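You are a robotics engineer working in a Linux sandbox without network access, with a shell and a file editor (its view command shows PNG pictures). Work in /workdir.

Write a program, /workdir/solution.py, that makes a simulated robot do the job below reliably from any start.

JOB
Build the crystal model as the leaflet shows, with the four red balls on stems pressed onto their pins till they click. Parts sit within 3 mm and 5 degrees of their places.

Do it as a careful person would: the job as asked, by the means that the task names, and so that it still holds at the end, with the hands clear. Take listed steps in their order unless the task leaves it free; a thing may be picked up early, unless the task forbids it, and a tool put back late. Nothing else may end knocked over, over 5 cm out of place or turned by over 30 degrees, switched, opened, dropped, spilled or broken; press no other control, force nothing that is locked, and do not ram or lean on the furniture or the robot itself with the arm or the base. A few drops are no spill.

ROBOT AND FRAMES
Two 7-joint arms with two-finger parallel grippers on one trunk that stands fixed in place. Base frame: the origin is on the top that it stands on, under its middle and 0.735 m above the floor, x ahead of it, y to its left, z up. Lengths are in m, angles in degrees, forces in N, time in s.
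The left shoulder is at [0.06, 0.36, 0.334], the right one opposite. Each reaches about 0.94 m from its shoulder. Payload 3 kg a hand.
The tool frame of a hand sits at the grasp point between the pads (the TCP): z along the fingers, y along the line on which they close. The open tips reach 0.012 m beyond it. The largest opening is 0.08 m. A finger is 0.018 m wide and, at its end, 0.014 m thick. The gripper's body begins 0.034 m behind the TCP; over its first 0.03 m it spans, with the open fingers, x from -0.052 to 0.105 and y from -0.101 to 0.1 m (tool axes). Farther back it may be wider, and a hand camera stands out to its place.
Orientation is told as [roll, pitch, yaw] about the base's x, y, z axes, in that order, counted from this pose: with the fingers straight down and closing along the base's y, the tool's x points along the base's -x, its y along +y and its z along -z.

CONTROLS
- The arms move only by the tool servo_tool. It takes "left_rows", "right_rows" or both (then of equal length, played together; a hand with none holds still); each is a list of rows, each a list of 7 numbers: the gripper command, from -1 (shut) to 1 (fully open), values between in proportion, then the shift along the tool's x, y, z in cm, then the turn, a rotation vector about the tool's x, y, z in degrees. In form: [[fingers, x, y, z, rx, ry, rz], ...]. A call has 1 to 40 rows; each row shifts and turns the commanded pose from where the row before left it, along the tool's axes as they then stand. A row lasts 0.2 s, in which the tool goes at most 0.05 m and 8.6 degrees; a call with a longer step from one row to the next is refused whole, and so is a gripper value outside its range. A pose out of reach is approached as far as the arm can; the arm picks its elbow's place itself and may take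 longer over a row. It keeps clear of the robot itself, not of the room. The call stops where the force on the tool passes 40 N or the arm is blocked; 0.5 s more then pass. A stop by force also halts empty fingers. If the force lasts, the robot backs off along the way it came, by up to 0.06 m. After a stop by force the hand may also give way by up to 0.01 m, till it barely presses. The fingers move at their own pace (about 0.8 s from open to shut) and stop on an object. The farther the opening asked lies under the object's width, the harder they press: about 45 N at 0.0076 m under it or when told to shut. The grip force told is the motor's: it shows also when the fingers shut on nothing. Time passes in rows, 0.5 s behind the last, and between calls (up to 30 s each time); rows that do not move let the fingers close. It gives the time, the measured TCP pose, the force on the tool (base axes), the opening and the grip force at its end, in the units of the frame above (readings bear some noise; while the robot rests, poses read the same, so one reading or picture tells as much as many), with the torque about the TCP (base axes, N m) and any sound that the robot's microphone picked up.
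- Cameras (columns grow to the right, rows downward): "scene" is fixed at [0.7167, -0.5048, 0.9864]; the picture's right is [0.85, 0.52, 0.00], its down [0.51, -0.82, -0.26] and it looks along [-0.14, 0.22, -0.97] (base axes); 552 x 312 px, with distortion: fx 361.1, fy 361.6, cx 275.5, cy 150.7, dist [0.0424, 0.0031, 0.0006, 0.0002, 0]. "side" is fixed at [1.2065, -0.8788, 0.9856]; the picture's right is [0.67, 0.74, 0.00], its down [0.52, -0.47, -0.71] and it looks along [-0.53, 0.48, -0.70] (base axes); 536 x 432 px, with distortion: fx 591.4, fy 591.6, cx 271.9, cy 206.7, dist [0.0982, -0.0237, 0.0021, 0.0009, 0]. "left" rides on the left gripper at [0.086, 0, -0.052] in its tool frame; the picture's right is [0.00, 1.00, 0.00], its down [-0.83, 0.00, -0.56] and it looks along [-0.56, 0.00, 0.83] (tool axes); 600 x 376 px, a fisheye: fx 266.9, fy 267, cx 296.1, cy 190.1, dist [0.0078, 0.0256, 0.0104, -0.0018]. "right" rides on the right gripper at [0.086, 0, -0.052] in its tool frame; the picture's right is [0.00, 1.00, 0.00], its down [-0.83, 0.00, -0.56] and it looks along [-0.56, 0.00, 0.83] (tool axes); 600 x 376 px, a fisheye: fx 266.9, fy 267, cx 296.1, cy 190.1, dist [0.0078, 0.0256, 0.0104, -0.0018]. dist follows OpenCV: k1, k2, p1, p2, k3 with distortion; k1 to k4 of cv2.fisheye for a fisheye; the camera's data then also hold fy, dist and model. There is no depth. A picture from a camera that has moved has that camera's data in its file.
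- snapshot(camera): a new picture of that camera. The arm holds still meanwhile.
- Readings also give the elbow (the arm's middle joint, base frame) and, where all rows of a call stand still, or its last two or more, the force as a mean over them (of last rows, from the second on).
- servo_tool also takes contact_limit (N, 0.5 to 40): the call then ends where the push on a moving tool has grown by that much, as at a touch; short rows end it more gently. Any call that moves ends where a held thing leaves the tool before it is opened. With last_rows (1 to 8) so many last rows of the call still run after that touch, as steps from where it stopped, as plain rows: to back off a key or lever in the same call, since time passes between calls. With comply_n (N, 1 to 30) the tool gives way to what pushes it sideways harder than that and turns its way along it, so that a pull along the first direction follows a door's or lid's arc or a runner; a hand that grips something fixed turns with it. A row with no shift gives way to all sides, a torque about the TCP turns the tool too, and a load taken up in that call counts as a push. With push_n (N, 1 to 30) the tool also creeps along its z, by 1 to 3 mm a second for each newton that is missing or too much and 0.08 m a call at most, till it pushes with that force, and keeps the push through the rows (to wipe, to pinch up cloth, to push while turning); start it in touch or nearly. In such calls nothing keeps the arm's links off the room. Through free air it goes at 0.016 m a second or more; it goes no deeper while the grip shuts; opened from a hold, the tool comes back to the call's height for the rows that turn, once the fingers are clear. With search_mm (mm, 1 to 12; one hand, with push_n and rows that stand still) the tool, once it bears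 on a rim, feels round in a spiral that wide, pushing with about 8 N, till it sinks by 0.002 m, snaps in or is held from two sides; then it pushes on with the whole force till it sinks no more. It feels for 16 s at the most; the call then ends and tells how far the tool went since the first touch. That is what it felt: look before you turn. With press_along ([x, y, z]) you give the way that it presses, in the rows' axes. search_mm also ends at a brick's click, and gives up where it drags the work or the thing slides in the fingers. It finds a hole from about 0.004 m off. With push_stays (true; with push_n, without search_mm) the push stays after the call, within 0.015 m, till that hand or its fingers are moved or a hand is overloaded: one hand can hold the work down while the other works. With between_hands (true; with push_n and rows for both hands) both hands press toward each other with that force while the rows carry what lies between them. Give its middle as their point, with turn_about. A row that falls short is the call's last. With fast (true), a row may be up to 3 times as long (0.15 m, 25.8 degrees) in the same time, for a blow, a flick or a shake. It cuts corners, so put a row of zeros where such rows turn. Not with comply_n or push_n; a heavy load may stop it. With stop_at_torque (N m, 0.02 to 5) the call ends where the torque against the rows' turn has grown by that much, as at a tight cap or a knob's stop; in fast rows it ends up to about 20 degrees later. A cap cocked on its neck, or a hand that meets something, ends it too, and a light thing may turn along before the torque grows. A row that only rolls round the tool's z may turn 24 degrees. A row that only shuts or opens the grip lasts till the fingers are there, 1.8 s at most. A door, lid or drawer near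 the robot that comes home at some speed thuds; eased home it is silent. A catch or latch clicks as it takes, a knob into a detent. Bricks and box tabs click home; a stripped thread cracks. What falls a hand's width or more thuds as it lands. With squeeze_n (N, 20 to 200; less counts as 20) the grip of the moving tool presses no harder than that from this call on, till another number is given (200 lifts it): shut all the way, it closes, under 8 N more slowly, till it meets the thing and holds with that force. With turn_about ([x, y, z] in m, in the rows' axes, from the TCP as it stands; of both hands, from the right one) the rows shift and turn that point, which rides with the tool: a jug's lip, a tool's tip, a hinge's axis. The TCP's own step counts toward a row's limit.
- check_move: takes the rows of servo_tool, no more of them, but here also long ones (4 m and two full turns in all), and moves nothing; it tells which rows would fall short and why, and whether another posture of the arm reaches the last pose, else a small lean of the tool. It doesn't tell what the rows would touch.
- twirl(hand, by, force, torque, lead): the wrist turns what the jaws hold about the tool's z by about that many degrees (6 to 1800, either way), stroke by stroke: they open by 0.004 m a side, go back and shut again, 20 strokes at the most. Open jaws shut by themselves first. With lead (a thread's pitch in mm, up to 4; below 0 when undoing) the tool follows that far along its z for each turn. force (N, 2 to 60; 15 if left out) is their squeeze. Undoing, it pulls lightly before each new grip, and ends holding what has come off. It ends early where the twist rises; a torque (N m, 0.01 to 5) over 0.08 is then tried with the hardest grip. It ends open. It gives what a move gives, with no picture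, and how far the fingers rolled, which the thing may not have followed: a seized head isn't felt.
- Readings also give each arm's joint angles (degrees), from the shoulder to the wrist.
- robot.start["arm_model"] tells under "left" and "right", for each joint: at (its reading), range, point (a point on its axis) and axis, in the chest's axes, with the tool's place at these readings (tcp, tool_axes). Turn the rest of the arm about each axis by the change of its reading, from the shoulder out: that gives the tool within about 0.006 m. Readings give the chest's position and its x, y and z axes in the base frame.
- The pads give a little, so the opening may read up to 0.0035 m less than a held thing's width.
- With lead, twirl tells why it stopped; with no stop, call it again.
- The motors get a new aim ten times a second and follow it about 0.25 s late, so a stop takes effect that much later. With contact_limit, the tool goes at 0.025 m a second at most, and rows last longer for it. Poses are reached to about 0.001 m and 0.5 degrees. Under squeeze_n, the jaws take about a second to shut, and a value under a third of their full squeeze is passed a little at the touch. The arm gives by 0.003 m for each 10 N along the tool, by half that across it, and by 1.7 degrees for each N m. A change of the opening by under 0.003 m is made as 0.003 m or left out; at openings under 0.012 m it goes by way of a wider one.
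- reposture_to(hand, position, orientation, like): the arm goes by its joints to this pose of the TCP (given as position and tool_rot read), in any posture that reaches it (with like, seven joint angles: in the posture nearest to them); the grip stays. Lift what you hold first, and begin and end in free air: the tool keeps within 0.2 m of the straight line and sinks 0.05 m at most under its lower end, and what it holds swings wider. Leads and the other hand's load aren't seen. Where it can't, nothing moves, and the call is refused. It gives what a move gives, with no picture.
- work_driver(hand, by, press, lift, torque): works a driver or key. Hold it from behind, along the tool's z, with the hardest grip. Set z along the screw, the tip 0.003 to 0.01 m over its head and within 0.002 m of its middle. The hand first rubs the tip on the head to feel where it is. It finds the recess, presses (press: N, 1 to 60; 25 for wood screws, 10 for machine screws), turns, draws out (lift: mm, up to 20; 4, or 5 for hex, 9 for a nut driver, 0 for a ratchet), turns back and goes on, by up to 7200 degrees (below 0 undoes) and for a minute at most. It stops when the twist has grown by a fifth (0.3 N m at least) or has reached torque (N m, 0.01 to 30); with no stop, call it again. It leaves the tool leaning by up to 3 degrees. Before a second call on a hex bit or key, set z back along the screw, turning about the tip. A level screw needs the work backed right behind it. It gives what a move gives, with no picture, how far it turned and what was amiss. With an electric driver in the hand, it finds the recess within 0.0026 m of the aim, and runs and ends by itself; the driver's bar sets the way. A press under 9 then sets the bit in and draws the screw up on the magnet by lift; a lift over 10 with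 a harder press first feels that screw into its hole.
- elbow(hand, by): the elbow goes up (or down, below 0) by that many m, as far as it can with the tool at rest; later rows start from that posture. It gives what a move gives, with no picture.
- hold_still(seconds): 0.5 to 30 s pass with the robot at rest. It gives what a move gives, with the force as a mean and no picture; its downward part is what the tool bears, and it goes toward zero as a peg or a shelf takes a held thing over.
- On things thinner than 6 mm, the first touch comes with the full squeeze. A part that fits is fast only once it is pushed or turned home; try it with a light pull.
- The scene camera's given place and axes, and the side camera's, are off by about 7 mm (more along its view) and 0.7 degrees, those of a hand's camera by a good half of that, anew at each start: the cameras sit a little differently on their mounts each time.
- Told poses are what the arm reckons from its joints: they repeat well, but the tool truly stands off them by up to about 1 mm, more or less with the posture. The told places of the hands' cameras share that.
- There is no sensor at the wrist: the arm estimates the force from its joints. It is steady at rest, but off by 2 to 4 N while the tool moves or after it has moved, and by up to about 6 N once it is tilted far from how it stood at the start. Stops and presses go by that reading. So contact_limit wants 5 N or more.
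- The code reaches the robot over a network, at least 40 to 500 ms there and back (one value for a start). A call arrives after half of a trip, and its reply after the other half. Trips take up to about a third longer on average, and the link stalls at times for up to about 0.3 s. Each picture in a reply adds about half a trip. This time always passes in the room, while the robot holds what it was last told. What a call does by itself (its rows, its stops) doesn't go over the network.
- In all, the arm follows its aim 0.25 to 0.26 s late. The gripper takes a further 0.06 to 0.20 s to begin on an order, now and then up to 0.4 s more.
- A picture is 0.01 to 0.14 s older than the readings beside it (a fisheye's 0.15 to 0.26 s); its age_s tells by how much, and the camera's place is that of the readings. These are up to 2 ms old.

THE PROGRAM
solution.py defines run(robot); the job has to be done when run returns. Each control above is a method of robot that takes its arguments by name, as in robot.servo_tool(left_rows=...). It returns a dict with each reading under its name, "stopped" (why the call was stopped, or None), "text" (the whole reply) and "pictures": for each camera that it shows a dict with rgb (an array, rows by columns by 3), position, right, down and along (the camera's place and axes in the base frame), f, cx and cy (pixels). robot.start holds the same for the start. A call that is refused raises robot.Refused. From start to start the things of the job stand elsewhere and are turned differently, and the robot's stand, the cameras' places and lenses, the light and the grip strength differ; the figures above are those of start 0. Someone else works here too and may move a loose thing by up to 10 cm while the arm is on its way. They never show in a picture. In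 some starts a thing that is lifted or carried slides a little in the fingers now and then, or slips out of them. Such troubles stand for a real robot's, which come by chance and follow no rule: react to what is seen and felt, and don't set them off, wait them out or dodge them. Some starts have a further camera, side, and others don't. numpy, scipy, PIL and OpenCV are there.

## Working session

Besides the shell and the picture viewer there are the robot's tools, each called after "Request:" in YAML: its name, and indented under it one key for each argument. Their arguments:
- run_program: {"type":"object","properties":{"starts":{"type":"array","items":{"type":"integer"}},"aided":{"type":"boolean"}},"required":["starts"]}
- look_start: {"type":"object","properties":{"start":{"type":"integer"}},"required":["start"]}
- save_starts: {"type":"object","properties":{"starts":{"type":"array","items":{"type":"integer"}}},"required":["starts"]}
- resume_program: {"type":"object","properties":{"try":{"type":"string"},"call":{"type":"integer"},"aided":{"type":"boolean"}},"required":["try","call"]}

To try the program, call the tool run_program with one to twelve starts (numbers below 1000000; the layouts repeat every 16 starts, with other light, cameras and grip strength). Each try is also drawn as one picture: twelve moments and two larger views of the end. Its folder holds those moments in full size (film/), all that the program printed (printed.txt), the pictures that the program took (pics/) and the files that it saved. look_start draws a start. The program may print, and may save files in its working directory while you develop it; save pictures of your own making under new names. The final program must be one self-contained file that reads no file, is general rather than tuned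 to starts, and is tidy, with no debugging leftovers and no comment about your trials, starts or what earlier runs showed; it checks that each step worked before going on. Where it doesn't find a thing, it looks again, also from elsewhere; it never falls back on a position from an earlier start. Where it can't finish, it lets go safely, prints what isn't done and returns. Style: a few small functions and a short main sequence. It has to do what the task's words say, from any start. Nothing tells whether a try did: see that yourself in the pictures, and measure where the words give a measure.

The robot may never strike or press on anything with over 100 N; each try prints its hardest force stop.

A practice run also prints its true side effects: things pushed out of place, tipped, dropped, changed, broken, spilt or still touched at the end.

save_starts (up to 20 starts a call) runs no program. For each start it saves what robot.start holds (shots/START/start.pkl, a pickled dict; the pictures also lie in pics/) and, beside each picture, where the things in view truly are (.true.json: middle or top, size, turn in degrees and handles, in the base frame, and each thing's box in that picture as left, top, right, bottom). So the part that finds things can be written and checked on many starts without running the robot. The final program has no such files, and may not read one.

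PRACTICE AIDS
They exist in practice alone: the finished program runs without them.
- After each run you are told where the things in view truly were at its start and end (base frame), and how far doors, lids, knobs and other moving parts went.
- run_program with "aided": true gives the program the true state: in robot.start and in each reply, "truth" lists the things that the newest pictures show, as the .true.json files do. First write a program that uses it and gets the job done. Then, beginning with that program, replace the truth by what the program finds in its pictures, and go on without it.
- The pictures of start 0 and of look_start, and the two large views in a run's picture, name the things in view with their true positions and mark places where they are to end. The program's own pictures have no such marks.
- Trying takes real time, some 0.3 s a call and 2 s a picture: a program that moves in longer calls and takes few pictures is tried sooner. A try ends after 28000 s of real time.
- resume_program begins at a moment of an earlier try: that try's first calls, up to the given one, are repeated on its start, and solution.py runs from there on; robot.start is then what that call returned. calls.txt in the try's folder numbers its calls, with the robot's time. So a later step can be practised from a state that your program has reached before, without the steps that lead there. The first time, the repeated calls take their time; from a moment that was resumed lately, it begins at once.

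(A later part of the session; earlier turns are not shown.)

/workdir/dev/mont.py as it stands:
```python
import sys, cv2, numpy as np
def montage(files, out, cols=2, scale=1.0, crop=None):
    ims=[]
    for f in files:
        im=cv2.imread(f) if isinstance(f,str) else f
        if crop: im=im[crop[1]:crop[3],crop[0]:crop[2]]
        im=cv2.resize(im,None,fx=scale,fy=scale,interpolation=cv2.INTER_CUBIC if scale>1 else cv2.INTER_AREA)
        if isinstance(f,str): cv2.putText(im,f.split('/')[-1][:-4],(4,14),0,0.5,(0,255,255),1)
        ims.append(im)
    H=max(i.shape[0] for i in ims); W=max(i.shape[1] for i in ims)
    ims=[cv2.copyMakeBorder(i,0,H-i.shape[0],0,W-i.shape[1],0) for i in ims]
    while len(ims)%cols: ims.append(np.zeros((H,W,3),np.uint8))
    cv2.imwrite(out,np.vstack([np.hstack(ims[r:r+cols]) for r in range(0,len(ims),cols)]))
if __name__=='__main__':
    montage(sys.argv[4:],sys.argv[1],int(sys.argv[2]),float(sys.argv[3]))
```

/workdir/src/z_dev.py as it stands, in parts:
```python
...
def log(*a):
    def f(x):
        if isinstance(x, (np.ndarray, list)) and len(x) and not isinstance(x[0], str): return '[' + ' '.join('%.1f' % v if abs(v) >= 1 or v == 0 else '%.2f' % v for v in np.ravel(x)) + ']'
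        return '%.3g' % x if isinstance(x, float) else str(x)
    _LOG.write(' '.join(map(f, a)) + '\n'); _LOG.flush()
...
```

Request:
run_program:
  starts: [16,17,18,19,20,21,22,23,30,31]

```text
start 16: the program ran to its end; ended at 729 s after 385 calls; force stops 0; side effects: none; picture: runs/011_start16/film.png
truly, at the start (base frame, m): strontium ball middle [0.688, -0.318, 0.027], turned 2.0 degrees; spacer tube middle [0.209, -0.271, 0.044], turned 5.0 degrees; strontium ball middle [0.686, -0.246, 0.027], turned 2.0 degrees; strontium ball middle [0.76, -0.315, 0.027], turned 2.0 degrees; spacer tube middle [0.258, -0.267, 0.044], turned 5.0 degrees; strontium ball middle [0.758, -0.243, 0.027], turned 2.0 degrees; strontium ball middle [0.832, -0.313, 0.027], turned 2.0 degrees; spacer tube middle [0.355, -0.258, 0.044], turned 5.0 degrees; strontium ball middle [0.83, -0.241, 0.027], turned 2.0 degrees; strontium ball middle [0.904, -0.31, 0.027], turned 2.0 degrees; spacer tube middle [0.404, -0.254, 0.044], turned 5.0 degrees; strontium ball middle [0.902, -0.238, 0.027], turned 2.0 degrees; oxygen ball middle [0.683, -0.174, 0.022], turned 2.0 degrees; oxygen ball middle [0.755, -0.172, 0.022], turned 2.0 degrees; titanium ball middle [0.307, -0.263, 0.049], turned 5.0 degrees; oxygen stem middle [0.205, -0.191, 0.053], turned 95.0 degrees
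truly, at the end (base frame, m): strontium ball middle [0.495, -0.185, 0.041], turned 103.0 degrees; spacer tube middle [0.605, -0.294, 0.096], turned 7.0 degrees; strontium ball middle [0.605, -0.185, 0.041], turned 81.0 degrees; strontium ball middle [0.495, -0.294, 0.041], turned 14.0 degrees; spacer tube middle [0.495, -0.295, 0.096], turned 10.0 degrees; strontium ball middle [0.604, -0.295, 0.041], turned 26.0 degrees; strontium ball middle [0.495, -0.185, 0.151], turned 14.0 degrees; spacer tube middle [0.605, -0.185, 0.096], turned 19.0 degrees; strontium ball middle [0.606, -0.185, 0.151], turned 24.0 degrees; strontium ball middle [0.495, -0.295, 0.151], turned -91.0 degrees; spacer tube middle [0.495, -0.185, 0.096], turned 31.0 degrees; strontium ball middle [0.605, -0.296, 0.151], turned -110.0 degrees; oxygen ball middle [0.55, -0.24, 0.151], turned 1.0 degrees; oxygen ball middle [0.55, -0.239, 0.041], turned 19.0 degrees; titanium ball middle [0.55, -0.24, 0.096], turned 14.0 degrees; oxygen stem middle [0.55, -0.295, 0.067], turned -45.0 degrees

start 17: the program ran to its end; ended at 760 s after 392 calls; force stops 0; side effects: none; picture: runs/011_start17/film.png
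truly, at the start (base frame, m): strontium ball middle [0.687, -0.373, 0.027], turned 1.0 degrees; spacer tube middle [0.185, -0.326, 0.044], turned 9.0 degrees; strontium ball middle [0.685, -0.301, 0.027], turned 1.0 degrees; strontium ball middle [0.759, -0.371, 0.027], turned 1.0 degrees; spacer tube middle [0.234, -0.318, 0.044], turned 9.0 degrees; strontium ball middle [0.757, -0.299, 0.027], turned 1.0 degrees; strontium ball middle [0.831, -0.369, 0.027], turned 1.0 degrees; spacer tube middle [0.331, -0.303, 0.044], turned 9.0 degrees; strontium ball middle [0.829, -0.297, 0.027], turned 1.0 degrees; strontium ball middle [0.903, -0.368, 0.027], turned 1.0 degrees; spacer tube middle [0.379, -0.295, 0.044], turned 9.0 degrees; strontium ball middle [0.901, -0.296, 0.027], turned 1.0 degrees; oxygen ball middle [0.683, -0.229, 0.022], turned 1.0 degrees; oxygen ball middle [0.755, -0.227, 0.022], turned 1.0 degrees; titanium ball middle [0.282, -0.311, 0.049], turned 9.0 degrees; oxygen stem middle [0.176, -0.247, 0.053], turned 99.0 degrees
truly, at the end (base frame, m): strontium ball middle [0.606, -0.294, 0.041], turned -11.0 degrees; spacer tube middle [0.605, -0.294, 0.096], turned -6.0 degrees; strontium ball middle [0.495, -0.184, 0.041], turned 26.0 degrees; strontium ball middle [0.605, -0.185, 0.041], turned 17.0 degrees; spacer tube middle [0.495, -0.294, 0.096], turned 30.0 degrees; strontium ball middle [0.495, -0.294, 0.041], turned 11.0 degrees; strontium ball middle [0.496, -0.185, 0.151], turned 17.0 degrees; spacer tube middle [0.606, -0.185, 0.096], turned 42.0 degrees; strontium ball middle [0.605, -0.184, 0.151], turned 12.0 degrees; strontium ball middle [0.606, -0.295, 0.151], turned -88.0 degrees; spacer tube middle [0.495, -0.184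, 0.096], turned 32.0 degrees; strontium ball middle [0.496, -0.295, 0.151], turned -93.0 degrees; oxygen ball middle [0.55, -0.24, 0.151], turned -101.0 degrees; oxygen ball middle [0.55, -0.239, 0.041], turned 36.0 degrees; titanium ball middle [0.55, -0.239, 0.096], turned 73.0 degrees; oxygen stem middle [0.55, -0.295, 0.067], turned -36.0 degrees

start 18: the program ran to its end; ended at 923 s after 418 calls; force stops 0; side effects: none; picture: runs/011_start18/film.png
truly, at the start (base frame, m): strontium ball middle [0.715, -0.335, 0.027], turned -1.0 degrees; spacer tube middle [0.187, -0.35, 0.044], turned 23.0 degrees; strontium ball middle [0.716, -0.263, 0.027], turned -1.0 degrees; strontium ball middle [0.787, -0.336, 0.027], turned -1.0 degrees; spacer tube middle [0.232, -0.331, 0.044], turned 23.0 degrees; strontium ball middle [0.788, -0.264, 0.027], turned -1.0 degrees; strontium ball middle [0.859, -0.336, 0.027], turned -1.0 degrees; spacer tube middle [0.322, -0.292, 0.044], turned 23.0 degrees; strontium ball middle [0.86, -0.264, 0.027], turned -1.0 degrees; strontium ball middle [0.931, -0.337, 0.027], turned -1.0 degrees; spacer tube middle [0.367, -0.273, 0.044], turned 23.0 degrees; strontium ball middle [0.932, -0.265, 0.027], turned -1.0 degrees; oxygen ball middle [0.717, -0.191, 0.022], turned -1.0 degrees; oxygen ball middle [0.789, -0.192, 0.022], turned -1.0 degrees; titanium ball middle [0.277, -0.311, 0.049], turned 23.0 degrees; oxygen stem middle [0.159, -0.275, 0.053], turned 113.0 degrees
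truly, at the end (base frame, m): strontium ball middle [0.496, -0.185, 0.041], turned 12.0 degrees; spacer tube middle [0.605, -0.295, 0.096], turned 2.0 degrees; strontium ball middle [0.605, -0.185, 0.041], turned 22.0 degrees; strontium ball middle [0.495, -0.294, 0.041], turned 14.0 degrees; spacer tube middle [0.494, -0.295, 0.096], turned 28.0 degrees; strontium ball middle [0.605, -0.295, 0.041], turned 24.0 degrees; strontium ball middle [0.495, -0.185, 0.151], turned -62.0 degrees; spacer tube middle [0.605, -0.185, 0.096], turned 75.0 degrees; strontium ball middle [0.606, -0.185, 0.151], turned -67.0 degrees; strontium ball middle [0.606, -0.295, 0.151], turned -128.0 degrees; spacer tube middle [0.495, -0.185, 0.096], turned 37.0 degrees; strontium ball middle [0.496, -0.294, 0.151], turned -51.0 degrees; oxygen ball middle [0.55, -0.24, 0.041], turned 26.0 degrees; oxygen ball middle [0.55, -0.24, 0.151], turned 19.0 degrees; titanium ball middle [0.551, -0.24, 0.096], turned 100.0 degrees; oxygen stem middle [0.55, -0.295, 0.067], turned -17.0 degrees
the spacer tube is no longer where it was

start 19: the program ran to its end; ended at 706 s after 384 calls; force stops 0; side effects: none; picture: runs/011_start19/film.png
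truly, at the start (base frame, m): strontium ball middle [0.702, -0.285, 0.027], turned 2.0 degrees; spacer tube middle [0.171, -0.261, 0.044], turned -14.0 degrees; strontium ball middle [0.7, -0.213, 0.027], turned 2.0 degrees; strontium ball middle [0.774, -0.282, 0.027], turned 2.0 degrees; spacer tube middle [0.219, -0.273, 0.044], turned -14.0 degrees; strontium ball middle [0.771, -0.21, 0.027], turned 2.0 degrees; strontium ball middle [0.846, -0.279, 0.027], turned 2.0 degrees; spacer tube middle [0.314, -0.296, 0.044], turned -14.0 degrees; strontium ball middle [0.843, -0.207, 0.027], turned 2.0 degrees; strontium ball middle [0.918, -0.277, 0.027], turned 2.0 degrees; spacer tube middle [0.362, -0.307, 0.044], turned -14.0 degrees; strontium ball middle [0.915, -0.205, 0.027], turned 2.0 degrees; oxygen ball middle [0.697, -0.141, 0.022], turned 2.0 degrees; oxygen ball middle [0.769, -0.138, 0.022], turned 2.0 degrees; titanium ball middle [0.266, -0.284, 0.049], turned -14.0 degrees; oxygen stem middle [0.193, -0.184, 0.053], turned 76.0 degrees
truly, at the end (base frame, m): strontium ball middle [0.605, -0.294, 0.041], turned 10.0 degrees; spacer tube middle [0.605, -0.296, 0.096], turned 4.0 degrees; strontium ball middle [0.496, -0.185, 0.041], turned 21.0 degrees; strontium ball middle [0.606, -0.185, 0.041], turned 10.0 degrees; spacer tube middle [0.496, -0.294, 0.096], turned 3.0 degrees; strontium ball middle [0.495, -0.295, 0.041], turned 22.0 degrees; strontium ball middle [0.495, -0.185, 0.151], turned 11.0 degrees; spacer tube middle [0.605, -0.186, 0.096], turned 3.0 degrees; strontium ball middle [0.605, -0.185, 0.151], turned -68.0 degrees; strontium ball middle [0.606, -0.295, 0.151], turned -93.0 degrees; spacer tube middle [0.495, -0.185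, 0.096], turned 10.0 degrees; strontium ball middle [0.496, -0.295, 0.151], turned -97.0 degrees; oxygen ball middle [0.55, -0.24, 0.041], turned 14.0 degrees; oxygen ball middle [0.551, -0.24, 0.151], turned 1.0 degrees; titanium ball middle [0.55, -0.24, 0.096], turned -19.0 degrees; oxygen stem middle [0.55, -0.295, 0.067], turned -51.0 degrees

start 20: the program ran to its end; ended at 765 s after 412 calls; force stops 0; side effects: none; picture: runs/011_start20/film.png
truly, at the start (base frame, m): strontium ball middle [0.705, -0.329, 0.027], turned -3.0 degrees; spacer tube middle [0.204, -0.291, 0.044], turned -8.0 degrees; strontium ball middle [0.709, -0.257, 0.027], turned -3.0 degrees; strontium ball middle [0.777, -0.332, 0.027], turned -3.0 degrees; spacer tube middle [0.252, -0.298, 0.044], turned -8.0 degrees; strontium ball middle [0.781, -0.261, 0.027], turned -3.0 degrees; strontium ball middle [0.849, -0.336, 0.027], turned -3.0 degrees; spacer tube middle [0.349, -0.311, 0.044], turned -8.0 degrees; strontium ball middle [0.853, -0.264, 0.027], turned -3.0 degrees; strontium ball middle [0.921, -0.34, 0.027], turned -3.0 degrees; spacer tube middle [0.398, -0.318, 0.044], turned -8.0 degrees; strontium ball middle [0.925, -0.268, 0.027], turned -3.0 degrees; oxygen ball middle [0.713, -0.185, 0.022], turned -3.0 degrees; oxygen ball middle [0.785, -0.189, 0.022], turned -3.0 degrees; titanium ball middle [0.301, -0.305, 0.049], turned -8.0 degrees; oxygen stem middle [0.218, -0.212, 0.053], turned 82.0 degrees
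truly, at the end (base frame, m): strontium ball middle [0.495, -0.185, 0.041], turned 27.0 degrees; spacer tube middle [0.605, -0.295, 0.096], turned 11.0 degrees; strontium ball middle [0.605, -0.184, 0.041], turned 19.0 degrees; strontium ball middle [0.495, -0.295, 0.041], turned 9.0 degrees; spacer tube middle [0.495, -0.294, 0.096], turned 21.0 degrees; strontium ball middle [0.606, -0.295, 0.041], turned 20.0 degrees; strontium ball middle [0.495, -0.185, 0.151], turned 10.0 degrees; spacer tube middle [0.605, -0.185, 0.096], turned 12.0 degrees; strontium ball middle [0.605, -0.185, 0.151], turned -70.0 degrees; strontium ball middle [0.605, -0.295, 0.151], turned -94.0 degrees; spacer tube middle [0.495, -0.185, 0.096], turned 14.0 degrees; strontium ball middle [0.495, -0.295, 0.151], turned -84.0 degrees; oxygen ball middle [0.55, -0.24, 0.041], turned 12.0 degrees; oxygen ball middle [0.551, -0.24, 0.151], turned -1.0 degrees; titanium ball middle [0.549, -0.24, 0.096], turned 39.0 degrees; oxygen stem middle [0.55, -0.295, 0.067], turned -52.0 degrees
the spacer tube is no longer where it was

start 21: the program ran to its end; ended at 699 s after 381 calls; force stops 0; side effects: none; picture: runs/011_start21/film.png
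truly, at the start (base frame, m): strontium ball middle [0.713, -0.361, 0.027], turned -6.0 degrees; spacer tube middle [0.168, -0.361, 0.044], turned 1.0 degrees; strontium ball middle [0.721, -0.29, 0.027], turned -6.0 degrees; strontium ball middle [0.785, -0.369, 0.027], turned -6.0 degrees; spacer tube middle [0.217, -0.36, 0.044], turned 1.0 degrees; strontium ball middle [0.793, -0.297, 0.027], turned -6.0 degrees; strontium ball middle [0.856, -0.377, 0.027], turned -6.0 degrees; spacer tube middle [0.315, -0.358, 0.044], turned 1.0 degrees; strontium ball middle [0.864, -0.305, 0.027], turned -6.0 degrees; strontium ball middle [0.928, -0.384, 0.027], turned -6.0 degrees; spacer tube middle [0.364, -0.357, 0.044], turned 1.0 degrees; strontium ball middle [0.936, -0.313, 0.027], turned -6.0 degrees; oxygen ball middle [0.729, -0.218, 0.022], turned -6.0 degrees; oxygen ball middle [0.8, -0.226, 0.022], turned -6.0 degrees; titanium ball middle [0.266, -0.359, 0.049], turned 1.0 degrees; oxygen stem middle [0.17, -0.28, 0.053], turned 91.0 degrees
truly, at the end (base frame, m): strontium ball middle [0.495, -0.185, 0.041], turned 8.0 degrees; spacer tube middle [0.604, -0.295, 0.096], turned 1.0 degrees; strontium ball middle [0.605, -0.185, 0.041], turned 3.0 degrees; strontium ball middle [0.495, -0.295, 0.041], turned 11.0 degrees; spacer tube middle [0.495, -0.295, 0.096], turned 70.0 degrees; strontium ball middle [0.605, -0.295, 0.041], turned 4.0 degrees; strontium ball middle [0.495, -0.185, 0.151], turned -64.0 degrees; spacer tube middle [0.605, -0.185, 0.096], turned 8.0 degrees; strontium ball middle [0.606, -0.185, 0.151], turned -70.0 degrees; strontium ball middle [0.605, -0.295, 0.151], turned -109.0 degrees; spacer tube middle [0.495, -0.184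, 0.096], turned 15.0 degrees; strontium ball middle [0.495, -0.295, 0.151], turned -84.0 degrees; oxygen ball middle [0.55, -0.239, 0.041], turned 11.0 degrees; oxygen ball middle [0.55, -0.239, 0.151], turned 14.0 degrees; titanium ball middle [0.55, -0.24, 0.096], turned 61.0 degrees; oxygen stem middle [0.55, -0.295, 0.067], turned -50.0 degrees

start 22: the program ran to its end; ended at 513 s after 293 calls; force stops 0; side effects: cm stem1 is still touched; picture: runs/011_start22/film.png
truly, at the start (base frame, m): strontium ball middle [0.699, -0.315, 0.027], turned -21.0 degrees; spacer tube middle [0.225, -0.349, 0.044], turned 28.0 degrees; strontium ball middle [0.724, -0.248, 0.027], turned -21.0 degrees; strontium ball middle [0.766, -0.341, 0.027], turned -21.0 degrees; spacer tube middle [0.269, -0.326, 0.044], turned 28.0 degrees; strontium ball middle [0.792, -0.273, 0.027], turned -21.0 degrees; strontium ball middle [0.833, -0.366, 0.027], turned -21.0 degrees; spacer tube middle [0.356, -0.281, 0.044], turned 28.0 degrees; strontium ball middle [0.859, -0.299, 0.027], turned -21.0 degrees; strontium ball middle [0.901, -0.392, 0.027], turned -21.0 degrees; spacer tube middle [0.399, -0.259, 0.044], turned 28.0 degrees; strontium ball middle [0.926, -0.324, 0.027], turned -21.0 degrees; oxygen ball middle [0.75, -0.18, 0.022], turned -21.0 degrees; oxygen ball middle [0.817, -0.206, 0.022], turned -21.0 degrees; titanium ball middle [0.312, -0.304, 0.049], turned 28.0 degrees; oxygen stem middle [0.191, -0.277, 0.053], turned 118.0 degrees
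truly, at the end (base frame, m): strontium ball middle [0.496, -0.185, 0.041], turned 5.0 degrees; spacer tube middle [0.225, -0.349, 0.044], turned 28.0 degrees; strontium ball middle [0.605, -0.184, 0.041], turned 14.0 degrees; strontium ball middle [0.496, -0.295, 0.041], turned 7.0 degrees; spacer tube middle [0.269, -0.326, 0.044], turned 28.0 degrees; strontium ball middle [0.605, -0.295, 0.041], turned -129.0 degrees; strontium ball middle [0.833, -0.366, 0.027], turned -21.0 degrees; spacer tube middle [0.356, -0.281, 0.044], turned 28.0 degrees; strontium ball middle [0.859, -0.299, 0.027], turned -21.0 degrees; strontium ball middle [0.901, -0.392, 0.027], turned -21.0 degrees; spacer tube middle [0.399, -0.259, 0.044], turned 28.0 degrees; strontium ball middle [0.926, -0.324, 0.027], turned -21.0 degrees; oxygen ball middle [0.55, -0.24, 0.041], turned 11.0 degrees; oxygen ball middle [0.817, -0.206, 0.022], turned -21.0 degrees; titanium ball middle [0.55, -0.24, 0.096], turned 59.0 degrees; oxygen stem middle [0.191, -0.277, 0.053], turned 118.0 degrees
the arm did not get where it was sent (stopped in row 3 (right hand): the held thing left the tool; the commanded pose is now the measured one)
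the red ball on a stem did not go on its post
Not done: the red ball on a stem did not go on its post

start 23: the program ran to its end; ended at 679 s after 397 calls; force stops 0; side effects: none; picture: runs/011_start23/film.png
truly, at the start (base frame, m): strontium ball middle [0.72, -0.294, 0.027], turned -2.0 degrees; spacer tube middle [0.168, -0.322, 0.044], turned -6.0 degrees; strontium ball middle [0.723, -0.222, 0.027], turned -2.0 degrees; strontium ball middle [0.792, -0.296, 0.027], turned -2.0 degrees; spacer tube middle [0.217, -0.326, 0.044], turned -6.0 degrees; strontium ball middle [0.795, -0.224, 0.027], turned -2.0 degrees; strontium ball middle [0.864, -0.298, 0.027], turned -2.0 degrees; spacer tube middle [0.315, -0.336, 0.044], turned -6.0 degrees; strontium ball middle [0.867, -0.226, 0.027], turned -2.0 degrees; strontium ball middle [0.936, -0.301, 0.027], turned -2.0 degrees; spacer tube middle [0.363, -0.34, 0.044], turned -6.0 degrees; strontium ball middle [0.939, -0.229, 0.027], turned -2.0 degrees; oxygen ball middle [0.725, -0.15, 0.022], turned -2.0 degrees; oxygen ball middle [0.797, -0.152, 0.022], turned -2.0 degrees; titanium ball middle [0.266, -0.331, 0.049], turned -6.0 degrees; oxygen stem middle [0.179, -0.242, 0.053], turned 84.0 degrees
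truly, at the end (base frame, m): strontium ball middle [0.495, -0.184, 0.041], turned 7.0 degrees; spacer tube middle [0.605, -0.294, 0.096], turned -23.0 degrees; strontium ball middle [0.605, -0.185, 0.041], turned 16.0 degrees; strontium ball middle [0.495, -0.294, 0.041], turned 6.0 degrees; spacer tube middle [0.496, -0.295, 0.096], turned 74.0 degrees; strontium ball middle [0.605, -0.294, 0.041], turned 17.0 degrees; strontium ball middle [0.496, -0.185, 0.151], turned -66.0 degrees; spacer tube middle [0.604, -0.185, 0.096], turned 4.0 degrees; strontium ball middle [0.606, -0.185, 0.151], turned -101.0 degrees; strontium ball middle [0.495, -0.295, 0.151], turned -112.0 degrees; spacer tube middle [0.495, -0.185, 0.096], turned 5.0 degrees; strontium ball middle [0.605, -0.295, 0.151], turned -130.0 degrees; oxygen ball middle [0.55, -0.239, 0.041], turned 12.0 degrees; oxygen ball middle [0.55, -0.24, 0.151], turned -2.0 degrees; titanium ball middle [0.55, -0.239, 0.096], turned 60.0 degrees; oxygen stem middle [0.55, -0.295, 0.067], turned -51.0 degrees

start 30: the program ran to its end; ended at 805 s after 446 calls; force stops 0; side effects: none; picture: runs/011_start30/film.png
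truly, at the start (base frame, m): strontium ball middle [0.742, -0.362, 0.027], turned 19.0 degrees; spacer tube middle [0.219, -0.251, 0.044], turned 5.0 degrees; strontium ball middle [0.718, -0.294, 0.027], turned 19.0 degrees; strontium ball middle [0.81, -0.338, 0.027], turned 19.0 degrees; spacer tube middle [0.268, -0.247, 0.044], turned 5.0 degrees; strontium ball middle [0.786, -0.27, 0.027], turned 19.0 degrees; strontium ball middle [0.878, -0.314, 0.027], turned 19.0 degrees; spacer tube middle [0.366, -0.239, 0.044], turned 5.0 degrees; strontium ball middle [0.854, -0.246, 0.027], turned 19.0 degrees; strontium ball middle [0.946, -0.29, 0.027], turned 19.0 degrees; spacer tube middle [0.415, -0.234, 0.044], turned 5.0 degrees; strontium ball middle [0.922, -0.222, 0.027], turned 19.0 degrees; oxygen ball middle [0.694, -0.226, 0.022], turned 19.0 degrees; oxygen ball middle [0.762, -0.202, 0.022], turned 19.0 degrees; titanium ball middle [0.317, -0.243, 0.049], turned 5.0 degrees; oxygen stem middle [0.216, -0.171, 0.053], turned 95.0 degrees
truly, at the end (base frame, m): strontium ball middle [0.604, -0.185, 0.041], turned 33.0 degrees; spacer tube middle [0.605, -0.295, 0.096], turned 15.0 degrees; strontium ball middle [0.494, -0.185, 0.041], turned 13.0 degrees; strontium ball middle [0.605, -0.294, 0.041], turned 32.0 degrees; spacer tube middle [0.495, -0.295, 0.096], turned 22.0 degrees; strontium ball middle [0.495, -0.294, 0.041], turned 27.0 degrees; strontium ball middle [0.605, -0.185, 0.151], turned -74.0 degrees; spacer tube middle [0.605, -0.186, 0.096], turned 12.0 degrees; strontium ball middle [0.495, -0.185, 0.151], turned -64.0 degrees; strontium ball middle [0.606, -0.295, 0.151], turned -104.0 degrees; spacer tube middle [0.495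, -0.185, 0.096], turned 45.0 degrees; strontium ball middle [0.496, -0.295, 0.151], turned -79.0 degrees; oxygen ball middle [0.55, -0.239, 0.041], turned -6.0 degrees; oxygen ball middle [0.55, -0.239, 0.151], turned 36.0 degrees; titanium ball middle [0.55, -0.24, 0.096], turned 41.0 degrees; oxygen stem middle [0.55, -0.295, 0.067], turned -46.0 degrees
the hand touched something on its way to the green ball
the hand touched something on its way to the green ball

start 31: the program ran to its end; ended at 872 s after 504 calls; force stops 0; side effects: cm low0 on the floor; picture: runs/011_start31/film.png
truly, at the start (base frame, m): strontium ball middle [0.741, -0.37, 0.027], turned 6.0 degrees; spacer tube middle [0.205, -0.361, 0.044], turned -3.0 degrees; strontium ball middle [0.733, -0.298, 0.027], turned 6.0 degrees; strontium ball middle [0.813, -0.362, 0.027], turned 6.0 degrees; spacer tube middle [0.254, -0.364, 0.044], turned -3.0 degrees; strontium ball middle [0.805, -0.29, 0.027], turned 6.0 degrees; strontium ball middle [0.884, -0.354, 0.027], turned 6.0 degrees; spacer tube middle [0.352, -0.369, 0.044], turned -3.0 degrees; strontium ball middle [0.876, -0.283, 0.027], turned 6.0 degrees; strontium ball middle [0.956, -0.346, 0.027], turned 6.0 degrees; spacer tube middle [0.401, -0.372, 0.044], turned -3.0 degrees; strontium ball middle [0.948, -0.275, 0.027], turned 6.0 degrees; oxygen ball middle [0.725, -0.227, 0.022], turned 6.0 degrees; oxygen ball middle [0.797, -0.219, 0.022], turned 6.0 degrees; titanium ball middle [0.303, -0.366, 0.049], turned -3.0 degrees; oxygen stem middle [0.212, -0.282, 0.053], turned 87.0 degrees
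truly, at the end (base frame, m): strontium ball middle [0.93, -1.289, -0.715], turned 35.0 degrees; spacer tube middle [0.605, -0.295, 0.096], turned 44.0 degrees; strontium ball middle [0.496, -0.184, 0.041], turned 16.0 degrees; strontium ball middle [0.495, -0.295, 0.041], turned 20.0 degrees; spacer tube middle [0.495, -0.295, 0.096], turned 57.0 degrees; strontium ball middle [0.605, -0.184, 0.041], turned 16.0 degrees; strontium ball middle [0.495, -0.185, 0.151], turned -114.0 degrees; spacer tube middle [0.605, -0.185, 0.096], turned 0.0 degrees; strontium ball middle [0.606, -0.294, 0.041], turned -87.0 degrees; strontium ball middle [0.495, -0.295, 0.151], turned -95.0 degrees; spacer tube middle [0.495, -0.185, 0.096], turned 14.0 degrees; strontium ball middle [0.606, -0.184, 0.151], turned -106.0 degrees; oxygen ball middle [0.55, -0.24, 0.041], turned 26.0 degrees; oxygen ball middle [0.551, -0.24, 0.151], turned 26.0 degrees; titanium ball middle [0.55, -0.24, 0.096], turned 13.0 degrees; oxygen stem middle [0.55, -0.295, 0.067], turned -46.0 degrees
the arm did not get where it was sent (stopped in row 3 (right hand): the held thing left the tool; the commanded pose is now the measured one)
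the hand touched something on its way to the green ball
no green ball is where the hand can take it
no green ball is where the hand can take it
no green ball is where the hand can take it
no green ball is where the hand can take it
Not done: gave up
```

```bash
cd /workdir; cat > dev/anom.py <<'E'
import sys,glob,re
for d in sorted(glob.glob(f'/workdir/runs/{sys.argv[1]}_start*')):
    if len(sys.argv)>2 and d.split('start')[-1] not in sys.argv[2:]: continue
    print('=====',d.split('/')[-1]); head='';plan='';last=None;num=''
    for l in open(d+'/log.txt'):
        l=l.rstrip(); flag=False
        if '#' in l: num=l.split()[0]; continue
        if l.startswith('=='): head=' '.join(l.split()[1:3])+' t='+l.split()[-1]; continue
        f=[float(x) for x in re.findall(r'-?\d+\.?\d*(?:e-?\d+)?',l)]
        t=l.split()[0]
        if t=='plan': plan=l[:100]; last=None
        if t=='hover' and (max(map(abs,f[:2]))>2 or f[3]<0.5): flag=True
        if t=='grip':
            if (last and max(abs(a-b) for a,b in zip(last,f[:3]))>2) or max(map(abs,f[3:6]))>2 or f[6]<0.33: flag=True
            last=f[:3]
        if t=='shut': last=f[:3]
        if t=='down' and f[0]>f[1]+4: flag=True
        if t=='move' and not ('None None' in l and f[2]<100 and f[2]>85) and 'snap' not in l and not ('force on' in l and f[2]<100 and f[2]>90): flag=True
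        if t in('short:','route','!'): flag=True
        if flag:
            if head: print(head,plan); head=''
            print('  ',num,l.strip().replace('(right hand): ','')[:190])
E
python3 dev/anom.py 011 | cut -c1-200
```

```text
===== 011_start16
15 green t=599   plan green ball [832.8 -313.6 27.0] [48.4 0.0 0.0] short 0 cost 2.81 room 10 [28.0 19.8 97.3 7.0]
   #52 move [496.1 -184.3 151.4] [59.9 0.88 -0.18] miss [-0.01 -0.27 -0.51] [0.01 -0.18 0.08] stopped in row 11 the force on the tool change None [1.0 -0.80 4.6] [15.0 5.3 6.8 142.9 -2.1 32.4 -36.3
===== 011_start17
2 green t=117   plan green ball [758.7 -371.0 27.0] [44.1 0.0 0.0] short 0 cost 5.23 room 10 [102.5 18.9 35.4 7.0]
   #9 move [605.4 -183.8 146.2] [60.1 0.11 0.22] miss [-0.01 0.04 39.9] [-0.06 0.09 -0.12] stopped in row 4 the force on the tool changed None [-0.40 -0.30 0.30] [12.9 15.4 5.1 121.5 -2.1 43.5 -40
   #9 down to 188 of 147 [-0.40 -0.30 0.30]
   #10 move [606.0 -182.2 146.4] [60.1 0.20 0.17] miss [-0.13 -0.28 41.8] [0.04 0.10 -0.07] stopped in row 3 the force on the tool changed None [-0.80 -1.4 1.2] [12.9 15.4 5.2 121.2 -2.1 43.8 -40.6
   #10 down to 190 of 147 [-0.80 -1.4 1.2]
===== 011_start18
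12 spacer t=585   plan spacer tube [268.3 -312.8 66.0] [42.8 30.0 0.0] short 0 cost 7.68 room 16.7 [25.3 16.7 91.1 4
   #40 hover [-0.70 1.3 -0.00] share 0.0312 q [18.6 -16.0 1.9 170.6 -13.2 54.3 -12.1]
13 spacer t=684   plan spacer tube [187.6 -349.1 66.0] [19.9 55.0 0.0] short 0 cost 10.7 room 9.7 [43.7 9.7 118.9 40
   #46 grip [-1.5 0.13 0.52] axis [0.03 -0.10 0.04] share 0.328 gap 13.3
14 red t=722   plan red ball [788.1 -191.6 21.5] [43.0 0.0 0.0] short 3.01 cost 5.76 room 7.23 [53.1 7.5 54.1 4.2
   #50 move [551.3 -237.7 154.6] [60.0 0.40 -0.04] miss [0.25 -0.39 24.0] [0.23 0.00 -0.16] stopped in row 4 the force on the tool changed None [-1.4 -0.20 0.30] [2.8 6.7 11.1 135.6 -2.8 37.9 -44.2
   #50 down to 176 of 151 [-1.4 -0.20 0.30]
   #51 move [552.0 -236.3 154.5] [60.0 0.19 0.06] miss [-0.58 -0.85 15.0] [-0.27 0.21 0.24] stopped in row 6 the force on the tool changed None [-1.6 -0.20 0.30] [2.8 8.0 11.1 135.4 -2.6 37.2 -43.8
   #51 down to 167 of 151 [-1.6 -0.20 0.30]
18 green t=880   plan green ball [930.9 -336.8 27.0] [181.5 30.0 0.0] short 0 cost 8.89 room 6.61 [8.9 19.0 40.2 3.
   #63 grip [2.8 0.46 0.47] axis [-0.27 0.19 -0.16] share 0.8 gap 39.7
===== 011_start19
4 green t=172   plan green ball [701.5 -284.8 27.0] [51.7 0.0 0.0] short 0 cost 5.54 room 7.72 [154.6 18.8 7.7 7.0
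   #15 move [605.1 -295.0 147.3] [59.9 0.06 0.06] miss [0.48 -0.22 39.0] [-0.19 0.04 -0.06] stopped in row 4 the force on the tool changed None [0.10 -0.70 1.5] [10.1 11.8 -3.4 126.7 1.0 41.6 -53.6
   #15 down to 187 of 147 [0.10 -0.70 1.5]
15 green t=581   plan green ball [845.6 -279.6 27.0] [50.8 0.0 0.0] short 0 cost 2.97 room 10 [12.6 17.8 93.4 7.0]
   #50 route 42 0
===== 011_start20
12 spacer t=495   plan spacer tube [291.8 -305.0 66.0] [28.4 20.0 0.0] short 0 cost 6.22 room 11.8 [16.3 11.8 93.0 4
   #40 hover [1.2 0.27 0.00] share 0.109 q [11.9 -17.7 4.2 171.7 -4.1 45.6 -9.5]
===== 011_start21
===== 011_start22
4 green t=171   plan green ball [792.1 -273.4 27.0] [21.7 0.0 0.0] short 0 cost 5.66 room 10 [64.5 13.3 55.7 7.0]
   #13 move [792.1 -273.3 87.4] [21.7 0.09 -0.09] miss [-0.11 -0.21 0.28] [-0.07 -0.09 -0.01] stopped in row 3 the held thing left the tool; None [-0.20 0.50 1.9] [7.9 51.0 -1.6 77.5 1.5 51.6 -15.6
8 red t=372   plan red ball on a stem [247.8 -247.6 82.0] [45.9 50.0 0.0] short 0 cost 10.6 room 10.8 [108.9 10.
   #31 down to 110 of 96 [-0.80 0.0 2.1]
   #32 down to 110 of 96 [-1.6 1.2 2.6]
   #33 down to 110 of 96 [-1.0 1.7 3.9]
   #34 down to 110 of 96 [-1.2 1.3 2.7]
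   #35 move [605.6 -241.5 84.4] [0.09 50.1 -0.00] miss [3.3 0.95 10.6] [0.11 -0.25 0.10] None None [-1.3 2.8 26.5] [16.0 53.7 -9.5 73.1 13.2 103.7 3.8]
   #35 move [605.6 -241.5 82.4] [0.09 50.1 -0.00] miss [4.6 1.4 12.1] [0.21 -0.35 0.20] None None [-0.30 3.7 30.4] [16.0 53.9 -9.5 72.9 13.3 103.7 3.8]
   #35 move [605.6 -241.5 80.4] [0.09 50.1 -0.00] miss [5.1 1.4 13.7] [0.21 -0.45 0.30] None None [0.50 4.2 32.5] [15.9 54.0 -9.5 72.6 13.3 103.7 3.8]
   #36 move [609.0 -240.3 83.1] [0.14 50.2 -0.15] miss [3.4 0.46 10.6] [0.06 -0.05 -0.15] None None [0.20 1.2 23.5] [15.7 55.0 -9.1 71.0 12.8 104.8 4.1]
   #36 move [609.0 -240.3 81.1] [0.14 50.2 -0.15] miss [4.9 0.86 12.5] [0.16 -0.25 -0.05] None None [1.4 2.2 27.4] [15.6 55.2 -9.0 70.6 12.8 104.8 4.1]
   #36 move [609.0 -240.3 79.1] [0.14 50.2 -0.15] miss [5.0 1.1 14.4] [0.06 -0.35 -0.15] None None [2.2 1.9 29.4] [15.7 55.1 -9.1 70.8 12.7 104.6 4.2]
   #38 move [602.9 -240.2 84.6] [-0.11 50.2 -0.15] miss [3.3 1.0 7.7] [-0.39 -0.15 -0.45] None None [0.30 1.9 21.2] [15.8 53.6 -8.8 73.7 12.7 103.3 4.6]
   #38 move [602.9 -240.2 82.6] [-0.11 50.2 -0.15] miss [4.1 1.2 9.7] [-0.39 -0.15 -0.45] None None [0.60 2.1 23.6] [15.7 53.7 -8.8 73.4 12.7 103.4 4.6]
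   #38 move [602.9 -240.2 80.6] [-0.11 50.2 -0.15] miss [5.1 1.1 11.4] [-0.29 -0.25 -0.35] None None [1.9 2.6 27.4] [15.7 53.8 -8.8 73.3 12.7 103.4 4.5]
   #38 move [602.9 -240.2 78.6] [-0.11 50.2 -0.15] miss [5.9 1.7 12.9] [-0.39 -0.45 -0.45] None None [3.6 2.7 29.4] [15.7 53.9 -8.8 73.1 12.7 103.3 4.6]
   #39 move [606.0 -240.1 83.9] [0.04 50.2 -0.30] miss [2.5 0.68 6.8] [-0.14 -0.05 -0.40] None None [-0.20 2.2 15.1] [15.5 54.4 -8.4 72.5 12.2 103.9 4.5]
   #39 move [606.0 -240.1 81.9] [0.04 50.2 -0.30] miss [3.8 0.88 8.5] [-0.14 -0.15 -0.40] None None [1.2 2.9 18.8] [15.4 54.5 -8.4 72.2 12.2 103.8 4.5]
   #39 move [606.0 -240.1 79.9] [0.04 50.2 -0.30] miss [4.9 1.1 9.9] [0.06 -0.25 -0.20] None None [2.6 3.6 20.5] [15.4 54.7 -8.3 71.9 12.2 103.8 4.4]
   #39 move [606.0 -240.1 77.9] [0.04 50.2 -0.30] miss [5.6 1.4 11.6] [-0.14 -0.45 -0.40] None None [4.0 3.5 24.8] [15.4 54.9 -8.3 71.7 12.2 103.8 4.5]
===== 011_start23
13 spacer t=482   plan spacer tube [168.2 -322.1 66.0] [19.3 55.0 0.0] short 3.01 cost 17.3 room 4.69 [35.8 4.7 110.
   #43 short: row 3, 4 (row 3: the arm would meet the robot's body; short by 0.025 m and 0.0 degrees; no clear posture reaches the last pose from here; it does with
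   #43 short: row 3, 4 (row 3: the arm would meet the robot's body; short by 0.024 m and 0.0 degrees; no clear posture reaches the last pose from here; it does with
   #43 short: row 3, 4 (row 3: the arm would meet the robot's body; short by 0.02 m and 0.0 degrees; another posture of the arm reaches the last pose)
14 red t=519   plan red ball [796.9 -153.0 21.5] [60.7 0.0 0.0] short 3.01 cost 5.97 room 7.23 [35.3 12.1 66.5 4.
   #49 move [552.0 -237.4 154.8] [59.9 0.32 -0.61] miss [0.13 -0.10 24.0] [0.30 -0.12 0.11] stopped in row 4 the force on the tool changed None [-1.4 0.90 -0.90] [11.0 6.6 3.0 135.7 -1.4 37.5 -45.0
   #49 down to 176 of 151 [-1.4 0.90 -0.90]
   #50 move [552.7 -236.2 154.3] [59.9 0.13 -0.31] miss [0.65 0.01 25.7] [-0.20 0.07 -0.19] stopped in row 4 the force on the tool changed None [-0.40 0.30 0.60] [11.1 6.7 3.1 135.3 -1.5 37.8 -44.4
   #50 down to 178 of 151 [-0.40 0.30 0.60]
===== 011_start30
0 red t=32.4   plan red ball [695.0 -225.5 21.5] [102.0 0.0 0.0] short 3.01 cost 7.91 room 7.23 [151.0 8.9 7.2 4.
   #3 move [550.6 -238.1 140.1] [75.0 0.32 -0.09] miss [-0.09 0.30 38.0] [-0.30 0.18 -0.11] stopped in row 4 the force on the tool changed None [-0.10 0.40 1.8] [4.0 6.6 10.0 135.8 -2.7 37.9 -58.6
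   #3 down to 175 of 136 [-0.10 0.40 1.8]
   #4 move [551.1 -236.6 139.8] [75.0 0.52 -0.09] miss [0.02 -0.15 40.2] [0.20 -0.02 -0.01] stopped in row 4 the force on the tool changed None [0.10 -0.20 2.4] [4.0 6.5 10.2 135.6 -2.7 38.2 -59.0
   #4 down to 178 of 136 [0.10 -0.20 2.4]
18 green t=665   plan green ball [946.9 -290.3 27.0] [184.5 42.0 0.0] short 3.01 cost 13.5 room 5.62 [6.6 5.6 13.3 
   #61 move [943.0 -290.8 28.2] [184.5 42.0 0.0] miss [3.3 -1.1 28.0] [0.01 0.70 -0.10] stopped in row 5 the arm was blocked; the comm None [2.2 1.4 1.9] [-7.4 83.1 22.8 43.0 -43.3 15.6 -159.7]
   #62 move [943.5 -291.2 28.2] [184.5 42.0 0.0] miss [3.6 -0.84 19.0] [-0.60 0.60 -0.50] stopped in row 8 the arm was blocked (forearm  None [2.4 -0.90 2.1] [-5.0 84.6 18.9 40.6 -35.5 15.1 -163.4]
===== 011_start31
2 green t=104   plan green ball [742.0 -369.9 27.0] [44.2 0.0 0.0] short 0 cost 5.06 room 10 [119.0 26.3 23.4 7.0]
   #7 move [741.5 -368.9 86.9] [44.0 0.0 0.0] miss [0.14 -0.05 -0.06] [-0.02 0.0 0.0] stopped in row 3 the held thing left the tool; None [1.1 -0.80 0.80] [-1.4 41.3 0.70 95.5 -0.70 43.3 -44.3]
   #7 move [741.6 -368.9 280.0] [44.0 0.0 0.0] miss [-0.30 0.10 -0.10] [0.0 0.0 0.0] None thud [0.80 -0.30 -0.40] [-1.8 25.9 1.3 90.2 -0.60 63.9 -44.4]
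4 green t=222   plan green ball [877.7 -282.3 27.0] [155.4 10.0 0.0] short 0 cost 8.09 room 8.4 [8.4 10.1 68.2 5.4
   #13 route 42.1 0
11 spacer t=492   plan spacer tube [352.7 -368.8 66.0] [43.3 10.0 0.0] short 0 cost 4.65 room 29.8 [29.8 40.7 91.0 4
   #40 grip [0.83 0.53 3.2] axis [0.25 -0.09 0.04] share 0.312 gap 12.9
   #41 move [607.0 -183.7 151.0] [60.0 9.9 0.56] miss [-0.29 -0.46 49.6] [-0.10 0.02 0.04] stopped in row 10 the force on the tool change None [-1.6 -1.9 -0.10] [7.9 17.9 12.1 114.0 -11.5 57.1 -33.
   #41 down to 198 of 147 [-1.6 -1.9 -0.10]
   #42 move [608.2 -181.7 152.1] [60.0 9.8 0.16] miss [-0.66 -0.10 66.6] [-0.20 -0.21 -0.16] stopped in row 6 the force on the tool changed None [-2.3 -1.4 -1.3] [8.0 16.3 12.4 113.5 -11.2 58.5 -33
   #42 down to 215 of 147 [-2.3 -1.4 -1.3]
16 green t=651   plan green ball [949.5 -274.7 27.0] [170.5 42.0 0.0] short 9.02 cost 24.8 room 5.4 [5.4 8.0 6.8 6.
   #57 grip [1.1 0.24 8.9] axis [-0.35 0.03 -0.32] share 0.703 gap 39.2
17 green t=684   plan green ball [957.4 -346.3 27.0] [180.9 42.0 0.0] short 9.02 cost 25.7 room 5.12 [5.1 8.0 6.4 6
   #59 move [948.1 -346.3 30.6] [180.9 42.0 0.0] miss [1.5 -2.9 3.2] [-0.37 0.20 -0.10] None None [0.70 0.10 -1.5] [-9.6 89.9 25.6 33.8 -42.4 18.4 -163.7]
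```

```bash
cd /workdir; sed -n '/== 8/,$p' runs/011_start22/log.txt | grep -v -E 'move|press' | cut -c1-130 | head -36; sed -n '/== 4/,/== 5/p' runs/011_start22/log.txt | cut -c1-120 | grep -v -E 'tube|green ball \[|red ball \[' ; cd runs/011_start22; python3 ../../dev/mont.py ../../tmp/m.png 3 0.4 o030.jpg o031.jpg o032.jpg o035.jpg o036.jpg o039.jpg; ls pics | tr '\n' ' ' | cut -c1-1500
```

```text
== 8 red ball on a stem Post(x=0.055, y=0.0, tip=0.034) t 372
  plan red ball on a stem [247.8 -247.6 82.0] [45.9 50.0 0.0] short 0 cost 10.6 room 10.8 [108.9 10.8 76.7 58.6]
    hover [-0.16 0.72 -0.01] share 1 q [34.4 -1.4 2.4 155.5 -7.2 75.6 -4.0]
      #28 hover
    shut [-0.21 -0.37 0.08] [-1.8 1.8 2.7]
    grip [-0.44 0.50 0.07] axis [-0.00 0.00 -0.00] share 0.896 gap 29.3
      #29 grip
  setting 3.3 -0.0116 0.096
    grip [0.10 0.61 -0.62] axis [0.00 0.0 0.00] share 0.875 gap 29.3
      #30 grip
    plate [-0.11 -1.1] -0.021 share 0.923
    miss [-0.17 -0.11 -1.2] [-0.21 -0.00 -0.50]
    grip [-0.02 1.0 -0.79] axis [0.0 0.00 0.0] share 0.917 gap 29.3
      #31 grip
    plate [0.59 0.71] 0.0341 share 0.822
    miss [1.6 1.3 1.5] [0.09 -0.40 -0.10]
    down to 110 of 96 [-0.80 0.0 2.1]
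    grip [-0.11 0.69 -0.66] axis [0.00 0.0 0.00] share 0.896 gap 29.3
      #32 grip
    plate [-0.01 0.05] -0.00797 share 0.89
    miss [2.4 0.71 -0.04] [-0.11 -0.10 -0.00]
    down to 110 of 96 [-1.6 1.2 2.6]
    grip [0.26 0.51 -0.59] axis [0.00 0.0 0.00] share 0.917 gap 29.3
      #33 grip
    plate [-0.13 -0.18] 0.0131 share 0.89
    miss [-3.2 0.22 0.53] [-0.11 -0.10 -0.00]
    down to 110 of 96 [-1.0 1.7 3.9]
    grip [0.12 0.73 -0.53] axis [-0.00 0.0 -0.00] share 0.896 gap 29.3
      #34 grip
    plate [-0.05 0.16] 0.0226 share 0.889
    miss [1.8 1.3 0.57] [-0.21 0.10 -0.40]
    down to 110 of 96 [-1.2 1.3 2.7]
    grip [0.34 0.85 -0.90] axis [0.00 0.0 0.00] share 0.896 gap 29.3
      #35 grip
    plate [0.09 -0.05] -0.00189 share 0.903
    miss [-0.33 -3.1 -0.03] [0.59 -0.10 0.70]
== 4 green ball Post(x=0.055, y=-0.055, tip=0.17) t 171
    hover [-0.15 0.49 -0.01] share 0.703 q [8.1 51.0 -1.8 77.6 1.7 51.3 -15.6]
      #13 hover
    shut [-0.21 0.29 0.51] [-0.30 0.90 0.30]
    move [792.1 -273.3 87.4] [21.7 0.09 -0.09] miss [-0.11 -0.21 0.28] [-0.07 -0.09 -0.01] stopped in row 3 (right hand)
plate [550.5 -239.8] 0.0161 0.793
   blue ball [312.8 -304.0 49.4]
    hover [-0.50 0.38 -0.01] share 0.766 q [1.4 40.3 5.1 97.5 -5.1 42.8 -41.9]
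      #14 hover
    shut [-0.10 0.16 -0.29] [0.70 0.40 2.1]
    grip [-0.11 0.18 0.02] axis [0.08 -0.29 -0.00] share 0.831 gap 39.9
      #15 grip
  setting 3.22 60 0.147
    grip [0.03 0.11 -0.10] axis [0.26 -0.10 0.00] share 0.85 gap 39.9
      #16 grip
    plate [0.24 0.80] 0.035 share 0.865
    miss [-0.05 -0.12 -7.0] [0.02 -0.01 0.24]
    down to 148 of 147 [2.1 0.80 1.2]
== 5 blue ball Post(x=0.0, y=0.0, tip=0.1645) t 257
000_left.json 000_left.png 000_right.json 000_right.png 000_scene.json 000_scene.png 000_side.json 000_side.png 005_right.json 005_right.png 007_right.json 007_right.png 010_right.json 010_right.png 013_right.json 013_right.png 015_right.json 015_right.png 017_right.json 017_right.png 020_right.json 020_right.png 022_right.json 022_right.png 025_right.json 025_right.png 027_right.json 027_right.png 034_right.json 034_right.png 042_right.json 042_right.png 044_right.json 044_right.png 051_right.json 051_right.png 056_right.json 056_right.png 064_right.json 064_right.png 066_right.json 066_right.png 073_right.json 073_right.png 078_right.json 078_right.png 085_right.json 085_right.png 087_right.json 087_right.png 093_right.json 093_right.png 098_right.json 098_right.png 105_right.json 105_right.png 107_right.json 107_right.png 113_right.json 113_right.png 118_right.json 118_right.png 125_scene.json 125_scene.png 128_right.json 128_right.png 130_right.json 130_right.png 133_right.json 133_right.png 135_right.json 135_right.png 137_right.json 137_right.png 139_right.json 139_right.png 141_right.json 141_right.png 144_right.json 144_right.png 146_right.json 146_right.png 148_right.json 148_right.png 154_right.json 154_right.png 161_right.json 161_right.png 163_right.json 163_right.png 168_right.json 168_right.png 174_right.json 174_right.png 180_right.json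 180_right.png 183_right.json 183_right.png 188_right.json 188_right.png 193_right.json 193_right.png 199_right.json 199_right.
```

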